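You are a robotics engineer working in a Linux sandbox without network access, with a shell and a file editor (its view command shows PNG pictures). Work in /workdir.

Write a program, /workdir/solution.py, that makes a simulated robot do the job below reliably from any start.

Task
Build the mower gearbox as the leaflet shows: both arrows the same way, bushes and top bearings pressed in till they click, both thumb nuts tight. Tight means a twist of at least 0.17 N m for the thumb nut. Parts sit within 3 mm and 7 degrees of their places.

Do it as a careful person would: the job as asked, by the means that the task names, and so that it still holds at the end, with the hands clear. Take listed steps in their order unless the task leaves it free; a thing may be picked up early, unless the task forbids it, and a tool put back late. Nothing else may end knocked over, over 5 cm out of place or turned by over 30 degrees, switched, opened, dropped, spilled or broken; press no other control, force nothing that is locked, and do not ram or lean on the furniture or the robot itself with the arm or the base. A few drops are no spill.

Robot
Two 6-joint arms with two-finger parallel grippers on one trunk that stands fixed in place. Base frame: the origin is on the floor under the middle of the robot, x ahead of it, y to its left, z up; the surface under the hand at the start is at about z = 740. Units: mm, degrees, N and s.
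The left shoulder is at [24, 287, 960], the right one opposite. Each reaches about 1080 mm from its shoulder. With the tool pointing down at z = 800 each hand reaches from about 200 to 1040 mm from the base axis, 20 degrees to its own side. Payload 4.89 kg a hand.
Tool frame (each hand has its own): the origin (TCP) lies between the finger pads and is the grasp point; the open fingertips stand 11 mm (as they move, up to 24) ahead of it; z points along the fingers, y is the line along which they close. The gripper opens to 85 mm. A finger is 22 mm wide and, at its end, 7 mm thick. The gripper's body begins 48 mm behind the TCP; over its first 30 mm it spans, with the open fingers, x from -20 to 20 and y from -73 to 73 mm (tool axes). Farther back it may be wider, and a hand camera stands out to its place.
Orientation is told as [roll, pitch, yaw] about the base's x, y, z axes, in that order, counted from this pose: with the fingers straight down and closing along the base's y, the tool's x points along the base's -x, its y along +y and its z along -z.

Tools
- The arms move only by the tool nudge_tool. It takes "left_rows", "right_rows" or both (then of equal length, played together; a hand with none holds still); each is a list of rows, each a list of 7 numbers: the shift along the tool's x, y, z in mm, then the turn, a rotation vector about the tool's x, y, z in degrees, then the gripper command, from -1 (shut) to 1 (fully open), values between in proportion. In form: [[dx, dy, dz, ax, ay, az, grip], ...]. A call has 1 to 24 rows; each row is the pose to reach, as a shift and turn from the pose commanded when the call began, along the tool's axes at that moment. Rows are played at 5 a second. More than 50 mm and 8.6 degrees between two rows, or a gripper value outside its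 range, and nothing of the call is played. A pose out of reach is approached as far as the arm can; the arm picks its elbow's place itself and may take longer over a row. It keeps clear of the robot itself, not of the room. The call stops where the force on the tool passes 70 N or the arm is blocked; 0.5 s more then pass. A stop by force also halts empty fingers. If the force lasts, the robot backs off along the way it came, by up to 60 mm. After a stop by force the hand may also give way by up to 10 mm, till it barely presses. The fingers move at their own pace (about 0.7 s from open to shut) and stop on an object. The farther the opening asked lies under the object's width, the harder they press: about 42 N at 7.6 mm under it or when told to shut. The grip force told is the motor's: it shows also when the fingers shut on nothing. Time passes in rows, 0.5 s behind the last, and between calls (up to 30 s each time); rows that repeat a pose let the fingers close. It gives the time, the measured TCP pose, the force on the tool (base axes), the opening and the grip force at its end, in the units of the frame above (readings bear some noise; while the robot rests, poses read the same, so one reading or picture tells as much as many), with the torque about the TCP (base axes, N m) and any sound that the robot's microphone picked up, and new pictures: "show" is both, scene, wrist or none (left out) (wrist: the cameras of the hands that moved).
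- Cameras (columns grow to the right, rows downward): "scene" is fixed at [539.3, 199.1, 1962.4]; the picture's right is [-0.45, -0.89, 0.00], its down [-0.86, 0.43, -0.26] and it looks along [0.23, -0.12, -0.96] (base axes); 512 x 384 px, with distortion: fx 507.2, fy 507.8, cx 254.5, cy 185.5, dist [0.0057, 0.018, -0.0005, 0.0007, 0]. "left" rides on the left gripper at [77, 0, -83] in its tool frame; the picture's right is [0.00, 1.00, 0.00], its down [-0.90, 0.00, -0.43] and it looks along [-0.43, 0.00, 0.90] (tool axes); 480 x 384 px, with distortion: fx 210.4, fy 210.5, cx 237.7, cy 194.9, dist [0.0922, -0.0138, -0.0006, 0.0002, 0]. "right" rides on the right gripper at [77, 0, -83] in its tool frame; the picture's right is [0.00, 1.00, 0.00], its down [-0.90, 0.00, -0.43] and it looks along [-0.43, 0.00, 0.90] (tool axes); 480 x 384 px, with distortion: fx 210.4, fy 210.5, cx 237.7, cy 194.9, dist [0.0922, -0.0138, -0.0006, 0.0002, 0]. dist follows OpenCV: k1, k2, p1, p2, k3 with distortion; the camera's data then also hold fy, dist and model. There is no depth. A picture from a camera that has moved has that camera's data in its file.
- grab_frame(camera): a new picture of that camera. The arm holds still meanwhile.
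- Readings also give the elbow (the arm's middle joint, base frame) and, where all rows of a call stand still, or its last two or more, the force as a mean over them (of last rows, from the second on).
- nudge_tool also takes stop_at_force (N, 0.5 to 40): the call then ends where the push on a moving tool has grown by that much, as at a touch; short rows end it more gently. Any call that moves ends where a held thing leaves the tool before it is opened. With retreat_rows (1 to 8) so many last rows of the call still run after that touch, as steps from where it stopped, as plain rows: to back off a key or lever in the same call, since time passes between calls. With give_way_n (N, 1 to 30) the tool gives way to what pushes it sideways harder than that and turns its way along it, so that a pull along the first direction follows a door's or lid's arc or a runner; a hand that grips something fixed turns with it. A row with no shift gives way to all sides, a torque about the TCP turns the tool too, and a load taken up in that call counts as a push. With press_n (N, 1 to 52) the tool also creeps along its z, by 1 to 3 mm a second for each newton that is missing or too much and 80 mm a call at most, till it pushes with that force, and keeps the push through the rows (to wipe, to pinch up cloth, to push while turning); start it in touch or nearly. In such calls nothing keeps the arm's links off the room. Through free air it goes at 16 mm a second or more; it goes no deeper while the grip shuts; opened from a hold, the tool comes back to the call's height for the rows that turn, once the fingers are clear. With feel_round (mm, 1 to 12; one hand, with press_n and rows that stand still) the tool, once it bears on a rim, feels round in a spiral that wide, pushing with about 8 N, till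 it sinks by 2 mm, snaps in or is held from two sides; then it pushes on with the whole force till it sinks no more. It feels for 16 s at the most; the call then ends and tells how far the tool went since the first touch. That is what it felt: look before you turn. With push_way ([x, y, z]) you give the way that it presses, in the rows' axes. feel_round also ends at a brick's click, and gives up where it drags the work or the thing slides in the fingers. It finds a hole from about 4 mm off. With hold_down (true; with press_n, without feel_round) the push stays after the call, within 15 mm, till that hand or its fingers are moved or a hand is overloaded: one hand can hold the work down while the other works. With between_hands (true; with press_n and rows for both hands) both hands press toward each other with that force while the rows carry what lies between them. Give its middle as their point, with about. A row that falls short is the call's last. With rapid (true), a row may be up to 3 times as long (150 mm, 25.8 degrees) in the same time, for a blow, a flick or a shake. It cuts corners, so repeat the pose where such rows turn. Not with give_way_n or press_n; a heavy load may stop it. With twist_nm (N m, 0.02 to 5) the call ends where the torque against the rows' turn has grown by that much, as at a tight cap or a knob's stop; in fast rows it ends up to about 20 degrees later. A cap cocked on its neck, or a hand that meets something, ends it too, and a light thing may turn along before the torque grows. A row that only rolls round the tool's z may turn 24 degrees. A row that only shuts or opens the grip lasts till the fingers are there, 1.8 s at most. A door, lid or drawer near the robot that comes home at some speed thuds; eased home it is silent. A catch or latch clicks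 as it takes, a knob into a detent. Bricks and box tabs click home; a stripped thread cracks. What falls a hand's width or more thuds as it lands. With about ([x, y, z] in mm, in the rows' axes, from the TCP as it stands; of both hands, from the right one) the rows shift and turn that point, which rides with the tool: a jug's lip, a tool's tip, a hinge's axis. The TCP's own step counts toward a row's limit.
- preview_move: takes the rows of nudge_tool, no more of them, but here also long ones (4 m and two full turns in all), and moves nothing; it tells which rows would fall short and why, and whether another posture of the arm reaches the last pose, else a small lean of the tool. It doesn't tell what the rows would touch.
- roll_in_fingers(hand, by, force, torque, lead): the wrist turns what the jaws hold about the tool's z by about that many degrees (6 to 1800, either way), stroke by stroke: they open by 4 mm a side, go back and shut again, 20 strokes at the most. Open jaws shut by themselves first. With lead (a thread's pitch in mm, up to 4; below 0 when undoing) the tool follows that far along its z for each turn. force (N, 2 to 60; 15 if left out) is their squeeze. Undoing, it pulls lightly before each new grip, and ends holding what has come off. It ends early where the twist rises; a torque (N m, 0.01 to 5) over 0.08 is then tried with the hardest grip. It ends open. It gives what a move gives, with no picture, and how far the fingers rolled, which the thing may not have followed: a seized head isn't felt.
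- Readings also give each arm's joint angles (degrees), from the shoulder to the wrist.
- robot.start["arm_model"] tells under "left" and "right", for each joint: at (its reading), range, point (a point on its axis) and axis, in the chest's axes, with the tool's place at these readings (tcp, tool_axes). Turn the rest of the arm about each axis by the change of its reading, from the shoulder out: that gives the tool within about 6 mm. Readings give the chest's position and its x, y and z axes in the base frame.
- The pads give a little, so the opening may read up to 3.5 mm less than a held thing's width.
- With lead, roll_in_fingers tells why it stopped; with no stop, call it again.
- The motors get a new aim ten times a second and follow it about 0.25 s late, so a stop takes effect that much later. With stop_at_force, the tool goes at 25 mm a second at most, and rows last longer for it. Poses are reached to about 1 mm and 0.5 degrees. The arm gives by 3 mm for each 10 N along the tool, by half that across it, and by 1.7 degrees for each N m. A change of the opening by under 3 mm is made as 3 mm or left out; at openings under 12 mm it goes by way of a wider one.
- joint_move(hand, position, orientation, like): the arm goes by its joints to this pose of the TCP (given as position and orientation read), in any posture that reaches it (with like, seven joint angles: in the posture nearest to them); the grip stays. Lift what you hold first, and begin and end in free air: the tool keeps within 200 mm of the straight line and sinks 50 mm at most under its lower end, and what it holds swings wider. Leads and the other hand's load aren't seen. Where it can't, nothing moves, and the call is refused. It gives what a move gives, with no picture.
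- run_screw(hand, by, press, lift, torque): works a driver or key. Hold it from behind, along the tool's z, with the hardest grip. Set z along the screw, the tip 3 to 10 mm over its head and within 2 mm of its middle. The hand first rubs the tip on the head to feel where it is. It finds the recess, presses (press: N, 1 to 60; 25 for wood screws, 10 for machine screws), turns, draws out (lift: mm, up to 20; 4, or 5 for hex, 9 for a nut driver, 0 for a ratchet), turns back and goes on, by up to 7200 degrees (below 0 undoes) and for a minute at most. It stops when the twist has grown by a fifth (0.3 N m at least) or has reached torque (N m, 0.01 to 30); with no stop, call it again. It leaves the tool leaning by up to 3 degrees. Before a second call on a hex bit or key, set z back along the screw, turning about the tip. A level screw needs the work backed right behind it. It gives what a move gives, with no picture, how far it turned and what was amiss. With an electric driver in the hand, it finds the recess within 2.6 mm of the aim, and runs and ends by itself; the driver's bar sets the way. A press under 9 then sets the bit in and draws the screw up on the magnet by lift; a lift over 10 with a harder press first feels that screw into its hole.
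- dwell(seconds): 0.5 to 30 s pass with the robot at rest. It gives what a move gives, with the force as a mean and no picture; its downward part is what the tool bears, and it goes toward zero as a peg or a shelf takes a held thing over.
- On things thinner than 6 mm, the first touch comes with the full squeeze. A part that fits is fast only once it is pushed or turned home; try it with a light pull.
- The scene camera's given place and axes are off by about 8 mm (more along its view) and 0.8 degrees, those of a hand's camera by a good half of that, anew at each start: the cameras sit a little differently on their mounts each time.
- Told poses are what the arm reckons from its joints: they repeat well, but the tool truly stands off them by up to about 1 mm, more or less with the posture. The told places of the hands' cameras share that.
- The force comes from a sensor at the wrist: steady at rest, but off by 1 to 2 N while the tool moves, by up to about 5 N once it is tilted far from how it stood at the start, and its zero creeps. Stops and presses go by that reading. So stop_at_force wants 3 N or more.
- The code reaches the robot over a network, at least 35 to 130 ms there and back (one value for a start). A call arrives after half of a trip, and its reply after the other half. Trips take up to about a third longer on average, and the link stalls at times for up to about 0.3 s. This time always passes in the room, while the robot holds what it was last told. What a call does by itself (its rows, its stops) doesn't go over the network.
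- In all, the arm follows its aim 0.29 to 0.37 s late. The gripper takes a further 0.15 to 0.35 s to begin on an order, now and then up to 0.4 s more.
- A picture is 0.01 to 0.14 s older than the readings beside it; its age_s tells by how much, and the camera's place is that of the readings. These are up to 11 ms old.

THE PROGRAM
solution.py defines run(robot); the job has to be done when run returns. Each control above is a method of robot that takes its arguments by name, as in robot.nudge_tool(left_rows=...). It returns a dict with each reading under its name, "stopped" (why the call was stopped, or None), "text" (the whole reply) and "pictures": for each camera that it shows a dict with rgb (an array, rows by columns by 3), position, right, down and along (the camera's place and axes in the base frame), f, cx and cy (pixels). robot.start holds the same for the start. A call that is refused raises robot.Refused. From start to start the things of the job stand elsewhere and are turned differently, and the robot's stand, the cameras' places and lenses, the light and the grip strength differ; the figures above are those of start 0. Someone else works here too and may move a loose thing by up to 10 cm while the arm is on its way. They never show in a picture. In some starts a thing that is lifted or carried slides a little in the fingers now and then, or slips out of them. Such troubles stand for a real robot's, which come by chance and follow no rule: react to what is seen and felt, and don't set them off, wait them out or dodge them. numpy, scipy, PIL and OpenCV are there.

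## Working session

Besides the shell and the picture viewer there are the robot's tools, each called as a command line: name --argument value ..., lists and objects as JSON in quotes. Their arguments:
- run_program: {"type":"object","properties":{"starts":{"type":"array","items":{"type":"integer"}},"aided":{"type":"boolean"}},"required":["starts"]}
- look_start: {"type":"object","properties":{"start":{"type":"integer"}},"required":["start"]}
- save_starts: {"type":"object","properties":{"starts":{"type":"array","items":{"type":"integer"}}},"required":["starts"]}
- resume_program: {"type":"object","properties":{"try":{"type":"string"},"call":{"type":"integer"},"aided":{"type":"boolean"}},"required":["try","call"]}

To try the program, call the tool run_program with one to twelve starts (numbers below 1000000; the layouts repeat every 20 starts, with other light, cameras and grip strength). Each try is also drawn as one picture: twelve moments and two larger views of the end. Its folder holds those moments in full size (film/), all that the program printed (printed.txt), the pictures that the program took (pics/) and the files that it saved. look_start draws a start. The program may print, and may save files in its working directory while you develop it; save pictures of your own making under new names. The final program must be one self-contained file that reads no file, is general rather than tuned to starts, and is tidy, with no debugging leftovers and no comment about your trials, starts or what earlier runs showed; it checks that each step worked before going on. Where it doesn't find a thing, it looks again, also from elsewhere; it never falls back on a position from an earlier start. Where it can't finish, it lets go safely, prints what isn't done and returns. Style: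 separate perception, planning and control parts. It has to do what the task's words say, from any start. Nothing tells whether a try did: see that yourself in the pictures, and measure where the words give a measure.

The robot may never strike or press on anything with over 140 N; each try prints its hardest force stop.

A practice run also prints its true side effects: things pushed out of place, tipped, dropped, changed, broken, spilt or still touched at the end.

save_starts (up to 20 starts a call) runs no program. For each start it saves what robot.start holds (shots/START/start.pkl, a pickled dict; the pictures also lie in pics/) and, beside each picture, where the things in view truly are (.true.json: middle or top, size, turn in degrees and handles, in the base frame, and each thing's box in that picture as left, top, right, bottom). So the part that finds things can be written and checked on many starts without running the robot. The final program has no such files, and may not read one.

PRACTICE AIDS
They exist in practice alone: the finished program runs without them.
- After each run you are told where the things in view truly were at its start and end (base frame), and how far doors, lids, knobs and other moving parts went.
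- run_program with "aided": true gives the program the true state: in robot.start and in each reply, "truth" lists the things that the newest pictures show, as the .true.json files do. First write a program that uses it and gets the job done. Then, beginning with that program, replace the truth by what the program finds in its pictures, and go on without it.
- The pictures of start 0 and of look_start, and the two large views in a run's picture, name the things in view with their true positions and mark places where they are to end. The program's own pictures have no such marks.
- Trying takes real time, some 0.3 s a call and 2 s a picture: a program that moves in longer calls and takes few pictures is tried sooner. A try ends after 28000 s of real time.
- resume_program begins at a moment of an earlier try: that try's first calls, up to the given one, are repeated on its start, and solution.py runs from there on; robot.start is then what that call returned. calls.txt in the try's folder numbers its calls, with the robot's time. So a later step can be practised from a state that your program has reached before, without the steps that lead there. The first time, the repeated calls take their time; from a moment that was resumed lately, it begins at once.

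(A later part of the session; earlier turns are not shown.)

```bash
cd /workdir; ls -la src dev tmp | head -100; wc -l src/*.py; cat src/00_head.py src/05_kit.py src/10_view.py
```

```text
dev:
total 156
drwxr-xr-x  2 agent agent 4096 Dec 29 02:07 .
drwxr-xr-x 10 agent agent 4096 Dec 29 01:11 ..
-rwxr-xr-x  1 agent agent  182 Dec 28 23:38 b.sh
-rw-r--r--  1 agent agent 1621 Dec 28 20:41 ba1.py
-rw-r--r--  1 agent agent 1964 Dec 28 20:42 ba2.py
-rw-r--r--  1 agent agent 6356 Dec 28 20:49 c1.py
-rw-r--r--  1 agent agent 1741 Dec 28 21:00 c2.py
-rw-r--r--  1 agent agent 1631 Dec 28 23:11 c3.py
-rw-r--r--  1 agent agent 2418 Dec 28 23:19 f1.py
-rw-r--r--  1 agent agent 1636 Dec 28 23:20 f2.py
-rw-r--r--  1 agent agent 1509 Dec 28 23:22 f3.py
-rw-r--r--  1 agent agent 1216 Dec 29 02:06 f4.py
-rw-r--r--  1 agent agent  658 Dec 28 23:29 f5.py
-rw-r--r--  1 agent agent 1156 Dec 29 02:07 f6.py
-rw-r--r--  1 agent agent 5282 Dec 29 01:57 log.py
-rw-r--r--  1 agent agent 1097 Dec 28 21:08 m1.py
-rw-r--r--  1 agent agent 2355 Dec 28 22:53 m2.py
-rw-r--r--  1 agent agent 4209 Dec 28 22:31 mlib.py
-rw-r--r--  1 agent agent 4111 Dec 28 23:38 mock.py
-rw-r--r--  1 agent agent  990 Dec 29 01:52 p1.py
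-rw-r--r--  1 agent agent  583 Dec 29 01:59 p2.py
-rw-r--r--  1 agent agent 1121 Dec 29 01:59 p3.py
-rw-r--r--  1 agent agent  744 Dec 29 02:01 p4.py
-rw-r--r--  1 agent agent 1027 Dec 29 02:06 p5.py
-rw-r--r--  1 agent agent 1242 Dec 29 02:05 p6.py
-rw-r--r--  1 agent agent 2491 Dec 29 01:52 per.py
-rw-r--r--  1 agent agent 1788 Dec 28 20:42 reach.py
-rw-r--r--  1 agent agent  597 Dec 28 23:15 t1.py
-rw-r--r--  1 agent agent  468 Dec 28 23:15 t2.py
-rw-r--r--  1 agent agent  626 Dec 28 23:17 t3.py
-rw-r--r--  1 agent agent 2469 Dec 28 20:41 vw.py
-rw-r--r--  1 agent agent 1465 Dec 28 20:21 x1.py
-rw-r--r--  1 agent agent 2790 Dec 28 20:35 x2.py
-rw-r--r--  1 agent agent 1329 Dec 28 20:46 x3.py
-rw-r--r--  1 agent agent 2850 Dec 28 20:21 xlib.py

src:
total 116
drwxr-xr-x  2 agent agent  4096 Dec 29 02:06 .
drwxr-xr-x 10 agent agent  4096 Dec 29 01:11 ..
-rw-r--r--  1 agent agent  1807 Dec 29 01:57 00_head.py
-rw-r--r--  1 agent agent  5122 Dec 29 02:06 05_kit.py
-rw-r--r--  1 agent agent 11885 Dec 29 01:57 10_view.py
-rw-r--r--  1 agent agent 10838 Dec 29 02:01 12_base.py
-rw-r--r--  1 agent agent 11778 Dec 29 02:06 14_parts.py
-rw-r--r--  1 agent agent  2915 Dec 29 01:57 20_reach.py
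-rw-r--r--  1 agent agent  7795 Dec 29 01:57 22_scene.py
-rw-r--r--  1 agent agent 11906 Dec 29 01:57 24_plans.py
-rw-r--r--  1 agent agent  4821 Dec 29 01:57 30_arm.py
-rw-r--r--  1 agent agent  8066 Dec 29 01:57 32_crew.py
-rw-r--r--  1 agent agent 17018 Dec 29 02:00 40_job.py

tmp:
total 13148
drwxr-xr-x  4 agent agent    4096 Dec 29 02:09 .
drwxr-xr-x 10 agent agent    4096 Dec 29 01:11 ..
-rw-r--r--  1 agent agent 1250726 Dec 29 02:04 a.png
-rw-r--r--  1 agent agent   93951 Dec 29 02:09 all.py
-rw-r--r--  1 agent agent  670177 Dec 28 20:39 b.png
-rw-r--r--  1 agent agent  972262 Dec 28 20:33 c.png
drwxr-xr-x  2 agent agent    4096 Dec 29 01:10 cal
-rw-r--r--  1 agent agent     304 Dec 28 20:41 cal0r.npy
-rw-r--r--  1 agent agent     208 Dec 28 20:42 cover0.npy
-rw-r--r--  1 agent agent     293 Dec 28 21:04 err0.pkl
-rw-r--r--  1 agent agent    1073 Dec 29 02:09 ident_2.pkl
-rw-r--r--  1 agent agent    1073 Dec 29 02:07 ident_21.pkl
-rw-r--r--  1 agent agent    1073 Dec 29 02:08 ident_22.pkl
-rw-r--r--  1 agent agent    1073 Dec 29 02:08 ident_23.pkl
-rw-r--r--  1 agent agent    1073 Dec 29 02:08 ident_24.pkl
-rw-r--r--  1 agent agent    1073 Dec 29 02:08 ident_25.pkl
-rw-r--r--  1 agent agent    1073 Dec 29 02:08 ident_26.pkl
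-rw-r--r--  1 agent agent    1073 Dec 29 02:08 ident_29.pkl
-rw-r--r--  1 agent agent    1073 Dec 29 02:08 ident_30.pkl
-rw-r--r--  1 agent agent    1073 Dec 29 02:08 ident_32.pkl
-rw-r--r--  1 agent agent    1073 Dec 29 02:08 ident_33.pkl
-rw-r--r--  1 agent agent    1073 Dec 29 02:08 ident_36.pkl
-rw-r--r--  1 agent agent    1073 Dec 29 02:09 ident_39.pkl
-rw-r--r--  1 agent agent    1073 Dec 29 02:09 ident_4.pkl
-rw-r--r--  1 agent agent    1073 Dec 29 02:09 ident_5.pkl
-rw-r--r--  1 agent agent    1073 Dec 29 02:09 ident_6.pkl
-rw-r--r--  1 agent agent 2815352 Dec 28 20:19 m0.png
-rw-r--r--  1 agent agent  634919 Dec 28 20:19 m18.png
-rw-r--r--  1 agent agent 2846805 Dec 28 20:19 m9.png
-rw-r--r--  1 agent agent    1564 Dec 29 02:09 o1
-rw-r--r--  1 agent agent    1562 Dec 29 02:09 o2
-rw-r--r--  1 agent agent  404911 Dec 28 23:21 rows21.pkl
-rw-r--r--  1 agent agent  421418 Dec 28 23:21 rows29.pkl
-rw-r--r--  1 agent agent 1705087 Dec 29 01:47 s4.png
-rw-r--r--  1 agent agent 1496323 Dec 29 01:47 s5.png
drwxr-xr-x  2 agent agent    4096 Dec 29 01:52 src_021
-rw-r--r--  1 agent agent       1 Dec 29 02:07 v0.py
-rw-r--r--  1 agent agent     149 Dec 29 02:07 v1.py
-rw-r--r--  1 agent agent     236 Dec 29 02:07 v2.py
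-rw-r--r--  1 agent agent    1807 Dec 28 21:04 v3.py
-rw-r--r--  1 agent agent    3226 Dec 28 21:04 v4.py
-rw-r--r--  1 agent agent     437 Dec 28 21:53 v5.py
   64 src/00_head.py
   95 src/05_kit.py
  249 src/10_view.py
  216 src/12_base.py
  208 src/14_parts.py
   66 src/20_reach.py
  171 src/22_scene.py
  210 src/24_plans.py
  110 src/30_arm.py
  183 src/32_crew.py
  350 src/40_job.py
 1922 total
"""Builds the mower gearbox of the leaflet with two arms.

The file has five parts: the kit's measures, perception, planning, control and the job itself.
Lengths are in mm, angles in degrees and forces in N, all in the robot's base frame.
"""
import itertools
import re
from dataclasses import dataclass, field, replace
from functools import cached_property, lru_cache

import cv2
import numpy as np
from scipy.ndimage import gaussian_filter1d, maximum_filter
from scipy.optimize import least_squares, linear_sum_assignment
from scipy.spatial import cKDTree
from scipy.spatial.transform import Rotation

UP = np.array([0.0, 0.0, 1.0])
TOOL_DOWN = np.diag([-1.0, 1.0, -1.0])


def wrap(angle):
    return (angle + 180.0) % 360.0 - 180.0


def attitude(yaw, tilt=0.0):
    """The axes of a thing that is turned by yaw and whose top leans backwards by tilt."""
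    (c, s, _), (ct, st, _) = heading(yaw), heading(tilt)
    return np.array([[c * ct, -s, -c * st], [s * ct, c, -s * st], [st, 0, ct]])


def heading(yaw):
    return np.array([np.cos(np.radians(yaw)), np.sin(np.radians(yaw)), 0.0])


def apart(a, b):
    """The level distance between two points."""
    return float(np.hypot(a[0] - b[0], a[1] - b[1]))


@dataclass(frozen=True)
class Pose:
    """A tool pose whose fingers close along a level line.

    At yaw 0 the camera is on the robot's side. A tilt below 0 lifts the camera.
    """
    position: np.ndarray
    yaw: float = 0.0
    tilt: float = 0.0

    @cached_property
    def axes(self):
        return attitude(self.yaw, self.tilt) @ TOOL_DOWN

    def moved(self, shift):
        return replace(self, position=self.position + shift)

    def raised(self, height):
        return self.moved(height * UP)

    def at_height(self, z):
        return self.raised(z - self.position[2])


# ----------------------------------------------------------------------------------------------
# The kit. The base's and the cover's own frames lie under their middle hole, x along the arrow.
# ----------------------------------------------------------------------------------------------

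BENCH_Z, BENCH_FRONT = 740.0, 595.0
HOLES = (43.125, 0.0, -43.125)
STUDS = (86.25, -98.25)
BODY_MIDDLE = -6.0
FLANGE_TOP, DECK_TOP, STUD_TOP = 7.0, 18.0, 87.0
COVER_SHOULDER, COVER_TOP = 44.0, 56.0
BASE_HALF, COVER_HALF, RACK_HALF = (122.0, 50.0), (106.0, 40.0), (62.0, 25.0)
RACK_FLOOR, RACK_TOP, RACK_HOLES = 6.0, 28.0, (40.0, 0.0, -40.0)


@dataclass(frozen=True, eq=False)
class Kind:
    """A kind of round part. Heights count from its foot as it stands upright."""
    name: str
    count: int
    metal: str
    tiers: tuple          # its shape as a stack of cylinders: bottom, top, radius
    face: tuple           # the inner and outer radius of its top face
    bore: tuple           # the bore's radius, and how far under the top it begins
    grip_height: float    # where the fingertips end when they hold it
    rests: tuple          # the tilts at which it can lie still
    rims: tuple           # circular edges seen from above: height, radius
    lower_rims: tuple = ()
    cores: tuple = ()     # what is solid of its toothed or grooved tiers: bottom, top, radius

    @property
    def height(self):
        return self.tiers[-1][1]

    @property
    def radius(self):
        return max(radius for _, _, radius in self.tiers)

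    @property
    def walls(self):
        """The tiers that are smooth cylinders."""
        return tuple(tier for tier in self.tiers if not any(tier[0] <= core[0] < tier[1] for core in self.cores))

    @property
    def alike_both_ways(self):
        return len(self.tiers) == 1

    def depth(self, tilt):
        """How far its middle lies over its lowest point when it is so tilted."""
        cos, sin, _ = heading(tilt)
        return max(radius * abs(sin) + (self.height / 2 - z) * cos for bottom, top, radius in self.tiers for z in (bottom, top))


BUSH = Kind('bush', 3, 'bronze', ((0, 10, 7.5), (10, 18, 11)), (6.7, 10.6), (5.4, 1.2), 10.5, (0, 70, 90, 180),
            ((17.5, 11), (10, 11), (0.5, 7.5)))
DOWEL = Kind('dowel', 2, 'steel', ((0, 22, 6),), (3.9, 5.4), (3.9, 0), 13, (0, 90), ((21.1, 5.9), (0.7, 5.9)))
SPACER = Kind('spacer', 1, 'steel', ((0, 12, 9),), (5.0, 9.0), (5.2, 0.5), 4, (0, 90), ((12, 8.95), (0.8, 8.95)))
LARGE_GEAR = Kind('large gear', 1, 'steel', ((0, 9.7, 30), (9.7, 23, 11.1)), (5.8, 10.2), (5.3, 0.5), 13, (0, 90, 145, 180),
                  ((22.2, 11.2), (9.7, 24.5)), ((0, 24.5),), ((0, 9.7, 24.5),))
DOUBLE_GEAR = Kind('double gear', 1, 'brass', ((0, 12, 17), (12, 21.6, 30), (21.6, 32, 11.1)), (5.5, 10.1), (5.35, 0.5), 23.5, (0, 43, 90, 151, 180),
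                   ((31.2, 11.2), (21.6, 24.6)), ((12, 24.6), (0, 11)), ((12, 21.6, 24.6), (0, 12, 11)))
SMALL_GEAR = Kind('small gear', 1, 'steel', ((0, 10, 17), (10, 20, 11.1)), (5.5, 10.5), (5.4, 0.4), 11.5, (0, 90, 120, 180),
                  ((19.3, 11.1),), ((0, 11),), ((0, 10, 11),))
NUT = Kind('thumb nut', 2, 'brass', ((0, 14, 11.9),), (5.3, 11.1), (4.4, 1.0), 4, (0, 90), ((13.2, 11.9), (0.7, 11.9)))
BEARING = Kind('top bearing', 3, 'steel', ((0, 8, 9), (8, 16, 12.4)), (5.6, 9.1), (5.5, 0), 8.5, (0, 66, 90, 180),
               ((16, 9.3), (14.5, 12.5), (8, 12.5), (0.5, 9)))
PULLEY = Kind('pulley', 1, 'steel', ((0, 14, 25), (14, 23, 11)), (5.2, 11.0), (5.2, 0), 15.5, (0, 90, 147, 180),
              ((23, 11), (14, 11), (14, 25), (2, 25)), (), ((12.5, 14, 25), (0, 2, 25), (2, 12.5, 19)))
SHORT_SHAFT = Kind('short shaft', 2, 'steel', ((0, 74, 5),), (0, 3.9), (), 56, (0, 58, 68, 90), ((74, 3.9), (1.1, 5)))
LONG_SHAFT = Kind('long shaft', 1, 'steel', ((0, 94, 5),), (0, 3.9), (), 76, (0, 58, 72, 90), ((94, 3.9), (1.1, 5)))
SHAFTS = (LONG_SHAFT, SHORT_SHAFT)
RINGS = (BUSH, DOWEL, SPACER, LARGE_GEAR, DOUBLE_GEAR, SMALL_GEAR, NUT, BEARING, PULLEY)


@dataclass(frozen=True, eq=False)
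class Seat:
    """Where a part belongs, along the base. Heights are those of its foot over the bench."""
    kind: Kind
    along: float
    height: float
    entries: tuple        # where it meets a hole or a pin on its way down
    teeth: float = 0.0    # where its teeth meet those of its neighbour
    snaps: bool = False


BUSH_SEATS = [Seat(BUSH, along, 8, (DECK_TOP,), snaps=True) for along in HOLES]
DOWEL_SEATS = [Seat(DOWEL, along, 7, (STUD_TOP, DECK_TOP)) for along in STUDS]
SHAFT_SEATS = [Seat(kind, along, 7, (26,)) for kind, along in zip((LONG_SHAFT, SHORT_SHAFT, SHORT_SHAFT), HOLES)]
GEAR_SEATS = [Seat(SPACER, HOLES[0], 26, (101,)), Seat(LARGE_GEAR, HOLES[2], 26, (81,)),
              Seat(DOUBLE_GEAR, HOLES[1], 26, (81,), teeth=35.7), Seat(SMALL_GEAR, HOLES[0], 38, (101,), teeth=47.7)]
NUT_SEATS = [Seat(NUT, along, 74, (STUD_TOP,)) for along in STUDS]
BEARING_SEATS = [Seat(BEARING, along, 66, (top, 74), snaps=True) for along, top in zip(HOLES, (101, 81, 81))]
PULLEY_SEAT = Seat(PULLEY, HOLES[0], 82, (101,))
THREAD_START, THREAD_PITCH = 81.4, 1.25


# ----------------------------------------------------------------------------------------------
# Perception: pictures and outlines
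# ----------------------------------------------------------------------------------------------

def fingertip_lead(opening):
    """How far the fingertips stand ahead of the TCP."""
    return float(np.interp(opening, [0, 12, 21, 32, 42.5, 53, 64, 75, 85], [24.1, 24.4, 24.3, 23.7, 22.5, 20.7, 18.1, 14.9, 11.0]))


def hand_boxes(opening):
    """The hand as boxes (x, y and z spans in the tool frame); the last three lie behind the camera."""
    tip, gap = fingertip_lead(opening), opening / 2
    finger = [((-11, 11), (gap, gap + 7.5), (tip - 7, tip)),
              ((-11, 11), (gap, gap + 13.5), (tip - 38, tip - 7)),
              ((-19, 19), (gap, gap + 32), (tip - 56, tip - 38)),
              ((-20, 20), (14, max(gap + 32, 66)), (-90, tip - 56))]
    mirrored = [(x, (-y[1], -y[0]), z) for x, y, z in finger]
    return finger + mirrored + [((-20, 20), (-26, 26), (-100, -48)), ((60, 98), (-14, 14), (-118, -76)),
                                ((-58, -28), (-20, 20), (-118, -78)), ((-40, 40), (-40, 40), (-200, -98))]


class Camera:
    """A hand camera with what has been learnt about it: its true mount and its colour cast."""

    def __init__(self):
        self.error = np.zeros(6)
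        self.wood = np.zeros(2)
        self.told_mounts = []

    def told_mount(self):
        places, axes = zip(*self.told_mounts)
        return np.mean(places, 0), Rotation.from_matrix(np.array(axes)).mean().as_matrix()


class View:
    """One picture of a hand camera, with the pose of the tool that carried it."""

    def __init__(self, picture, camera, tool_place, tool_axes, opening):
        self.camera, self.opening = camera, opening
        self.rgb = np.asarray(picture['rgb'])
        self.told_place = np.array(picture['position'], float)
        self.told_axes = Rotation.from_matrix(np.array([picture['right'], picture['down'], picture['along']]).T).as_matrix()
        self.focus = np.array([picture['f'], picture.get('fy', picture['f'])])
        self.centre = np.array([picture['cx'], picture['cy']])
        self.lens = np.array(picture.get('dist', np.zeros(5)), float)
        camera.told_mounts.append((tool_axes.T @ (self.told_place - tool_place), tool_axes.T @ self.told_axes))
        place, axes = camera.told_mount()
        self.tool_axes = self.told_axes @ axes.T
        self.tool_place = self.told_place - self.tool_axes @ place
        self.mount(camera.error)

    def mount(self, error):
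        """Sets the camera off its told pose by a shift and a turn in its own axes."""
        self.eye = self.told_place + self.told_axes @ error[:3]
        self.axes = self.told_axes @ Rotation.from_rotvec(error[3:], degrees=True).as_matrix()

    def project(self, points):
        local = (points - self.eye) @ self.axes
        depth = np.maximum(local[..., 2], 1.0)
        x, y = np.clip(local[..., 0] / depth, -1.6, 1.6), np.clip(local[..., 1] / depth, -1.6, 1.6)
        k1, k2, p1, p2, k3 = self.lens
        r = x * x + y * y
        gain = 1 + r * (k1 + r * (k2 + r * k3)) + 2 * (p1 * y + p2 * x)
        return np.stack([x * gain + p2 * r, y * gain + p1 * r], -1) * self.focus + self.centre

    def on_level(self, pixels, z):
        """Where the rays through these pixels meet the level z."""
        matrix = np.array([[self.focus[0], 0, self.centre[0]], [0, self.focus[1], self.centre[1]], [0, 0, 1]])
        flat = cv2.undistortPoints(np.asarray(pixels, float).reshape(-1, 1, 2), matrix, self.lens)[:, 0]
        rays = np.c_[flat, np.ones(len(flat))] @ self.axes.T
        return self.eye + rays * ((z - self.eye[2]) / np.minimum(rays[:, 2], -1e-3))[:, None]

    @staticmethod
    def sample(image, pixels, method=cv2.INTER_LINEAR):
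        flat = pixels.reshape(-1, 2).astype(np.float32)
        width = min(len(flat) + 1, 4096)
        grid = np.concatenate([flat, np.zeros((width - len(flat) % width, 2), np.float32)]).reshape(-1, width, 2)
        values = cv2.remap(image, grid, None, method).reshape(-1, *image.shape[2:])
        return values[:len(flat)].reshape(*pixels.shape[:-1], *image.shape[2:])

    def tones(self):
        """The picture on a scale where equal steps are about equally visible."""
        return np.log(self.rgb.astype(np.float32) + 25)

    @cached_property
    def smooth(self):
        return cv2.GaussianBlur(self.rgb, (0, 0), 0.7)

    def hues(self, pixels):
        """How much redder and how much bluer than the bench's wood the picture is at these pixels."""
        logs = np.log(self.sample(self.smooth, pixels).astype(np.float32) + 6)
        return logs[..., ::2] - logs[..., 1:2] - self.camera.wood

    @cached_property
    def mask(self):
        """255 where the picture shows neither the hand nor its own border."""
        mask = np.zeros(self.rgb.shape[:2], np.uint8)
        mask[5:-3, 3:-3] = 255
        for box in hand_boxes(self.opening)[:-3]:
            corners = np.array(list(itertools.product(*box))) @ self.tool_axes.T + self.tool_place
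            cv2.fillConvexPoly(mask, cv2.convexHull(np.round(self.project(corners)).astype(np.int32)), 0)
        return cv2.erode(mask, np.ones((3, 3), np.uint8))

    def clear(self, pixels):
        return self.sample(self.mask, pixels) > 230

    def sees(self, points):
        return self.clear(self.project(points))


@lru_cache(maxsize=46)
def picture_edges(view, blur):
    """A picture's edge field, in thousandths to save memory."""
    return (1000 * edge_field(view.tones(), blur) * (view.mask > 0)[..., None]).astype(np.int16)


def edge_field(tones, blur):
    """Per pixel, the way towards the brighter side and the doubled angle across any edge of colour."""
    smooth = cv2.GaussianBlur(tones, (0, 0), blur)
    gx, gy = (cv2.Scharr(smooth, -1, *order) / 32 for order in ((1, 0), (0, 1)))
    faint = (0.03 / np.hypot(blur, 0.7)) ** 2
    xx, xy, yy = (gx * gx).mean(2), (gx * gy).mean(2), (gy * gy).mean(2)
    gx, gy = gx.mean(2), gy.mean(2)
    size, energy = np.sqrt(gx * gx + gy * gy + faint), xx + yy + faint
    return np.dstack([gx / size, gy / size, (xx - yy) / energy, 2 * xy / energy]).astype(np.float32)


@dataclass
class Outline:
    """Points on a thing's edges with their tangents.

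    Sign 1 means that the tangent's right side is the brighter one, -1 the darker one, 0 either.
    """
    points: np.ndarray
    tangents: np.ndarray
    signs: np.ndarray

    @staticmethod
    def circle(centre, radius, sign=0, count=28):
        angles = (np.arange(count) + 0.5) * 2 * np.pi / count
        out = np.c_[np.cos(angles), np.sin(angles), 0 * angles]
        return Outline(np.array(centre) + radius * out, np.cross(UP, out), np.full(count, sign))

    @staticmethod
    def line(start, end, sign=0, spacing=4.0):
        start, way = np.array(start, float), np.subtract(end, start)
        count = max(1, round(np.linalg.norm(way) / spacing))
        steps = (np.arange(count)[:, None] + 0.5) / count
        return Outline(start + steps * way, np.tile(way / np.linalg.norm(way), (count, 1)), np.full(count, sign))

    @staticmethod
    def polygon(corners, z, sign=0, spacing=4.0):
        return Outline.join([Outline.line((*a, z), (*b, z), sign, spacing) for a, b in zip(corners, corners[1:] + corners[:1])])

    @staticmethod
    def join(outlines):
        return Outline(*(np.concatenate([getattr(o, name) for o in outlines]) for name in ('points', 'tangents', 'signs')))

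    def only(self, chosen):
        return Outline(self.points[chosen], self.tangents[chosen], self.signs[chosen])

    def placed(self, place, axes=np.eye(3)):
        return Outline(self.points @ axes.T + place, self.tangents @ axes.T, self.signs)

    def in_picture(self, view):
        """The outline's pixels, and their unit normals towards the tangents' right side."""
        pixels = view.project(self.points)
        along = view.project(self.points + 0.1 * self.tangents) - pixels
        return pixels, np.c_[-along[:, 1], along[:, 0]] / np.maximum(np.linalg.norm(along, axis=1, keepdims=True), 1e-9)


def match(view, outline, shifts, blur):
    """For each shift of the outline, the sum of its points' agreement with the picture's edges (each up to 1)."""
    _, normals = outline.in_picture(view)
    nx, ny = normals.T
    either = outline.signs == 0
    weights = np.c_[nx * outline.signs, ny * outline.signs, (nx * nx - ny * ny) * either, 2 * nx * ny * either]
    pixels = view.project(outline.points + np.asarray(shifts)[:, None])
    return view.sample(picture_edges(view, blur), pixels).reshape(len(pixels), -1) @ weights.ravel() / 1000


def level_grid(half, step):
    """Level shifts that fill a square."""
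    line = np.arange(-round(half / step), round(half / step) + 1) * step
    return np.stack(np.broadcast_arrays(line[:, None], line[None], 0.0), -1).reshape(-1, 3)


def trace(view, outline, reach):
    """Finds the picture's edges next to an outline: their pixels, their normals and which were found."""
    pixels, normals = outline.in_picture(view)
    steps = np.arange(-reach - 1.75, reach + 1.8, 0.25)
    profile = view.sample(view.rgb.astype(np.float32), pixels[:, None] + steps[:, None] * normals[:, None], cv2.INTER_CUBIC)
    slope = 4 * gaussian_filter1d(profile, 2.0, axis=1, order=1, mode='nearest')[:, 6:-6]
    signs = outline.signs[:, None]
    strength = np.where(signs == 0, np.sqrt((slope ** 2).mean(2)), slope.mean(2) * signs)
    peaks = (strength[:, 1:-1] >= strength[:, :-2]) & (strength[:, 1:-1] >= strength[:, 2:])
    best = (peaks * strength[:, 1:-1] * np.exp(-0.5 * (steps[7:-7] / reach) ** 2)).argmax(1)
    rows = np.arange(len(best))
    before, top, after = (strength[rows, best + k] for k in range(3))
    offset = steps[7:-7][best] + 0.125 * (before - after) / np.minimum(before - 2 * top + after, -1e-6)
    found = peaks[rows, best] & (top > 3.5) & view.clear(pixels)
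    return pixels + np.where(found, offset, 0)[:, None] * normals, normals, found


@dataclass
class Fit:
    values: np.ndarray
    share: float
    count: int
    doubt: np.ndarray


def fit_outline(views, outline_for, pose_of, start, slack, reaches=(2.0, 1.25)):
    """Moves an outline onto the edges of pictures.

    outline_for(view, values) gives the thing's visible outline in its own frame, pose_of(values) its place
    and axes, and slack how far each value may be off its start. The fit tells which share of the outline lies on edges.
    """
    start = values = np.array(start, float)
    for reach in reaches:
        traced, visible = [], 0
        for view in views:
            outline = outline_for(view, values)
            placed = outline.placed(*pose_of(values))
            pixels, normals, found = trace(view, placed, reach)
            traced.append((view, outline.points[found], pixels[found], normals[found]))
            visible += view.sees(placed.points).sum()

        def misses(trial):
            place, axes = pose_of(trial)
            off = [((view.project(points @ axes.T + place) - pixels) * normals).sum(1) for view, points, pixels, normals in traced]
            return np.concatenate(off + [0.3 * (trial - start) / slack])

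        result = least_squares(misses, values, loss=soft_loss(len(start)), f_scale=0.3 * reach, x_scale='jac', max_nfev=15)
        values = result.x
    hits = int((np.abs(result.fun[:-len(start)]) < 0.6).sum())
    doubt = 0.3 * np.sqrt(np.diag(np.linalg.pinv(result.jac.T @ result.jac)))
    return Fit(values, hits / max(visible, 1), hits, doubt)


def soft_loss(plain):
    """A loss that shrugs off stray edges, but is a plain square for the last terms."""
    def loss(squares):
        rho = np.array([np.log1p(squares), 1 / (1 + squares), np.zeros_like(squares)])
        rho[0, -plain:], rho[1, -plain:] = squares[-plain:], 1
        return rho
    return loss
```

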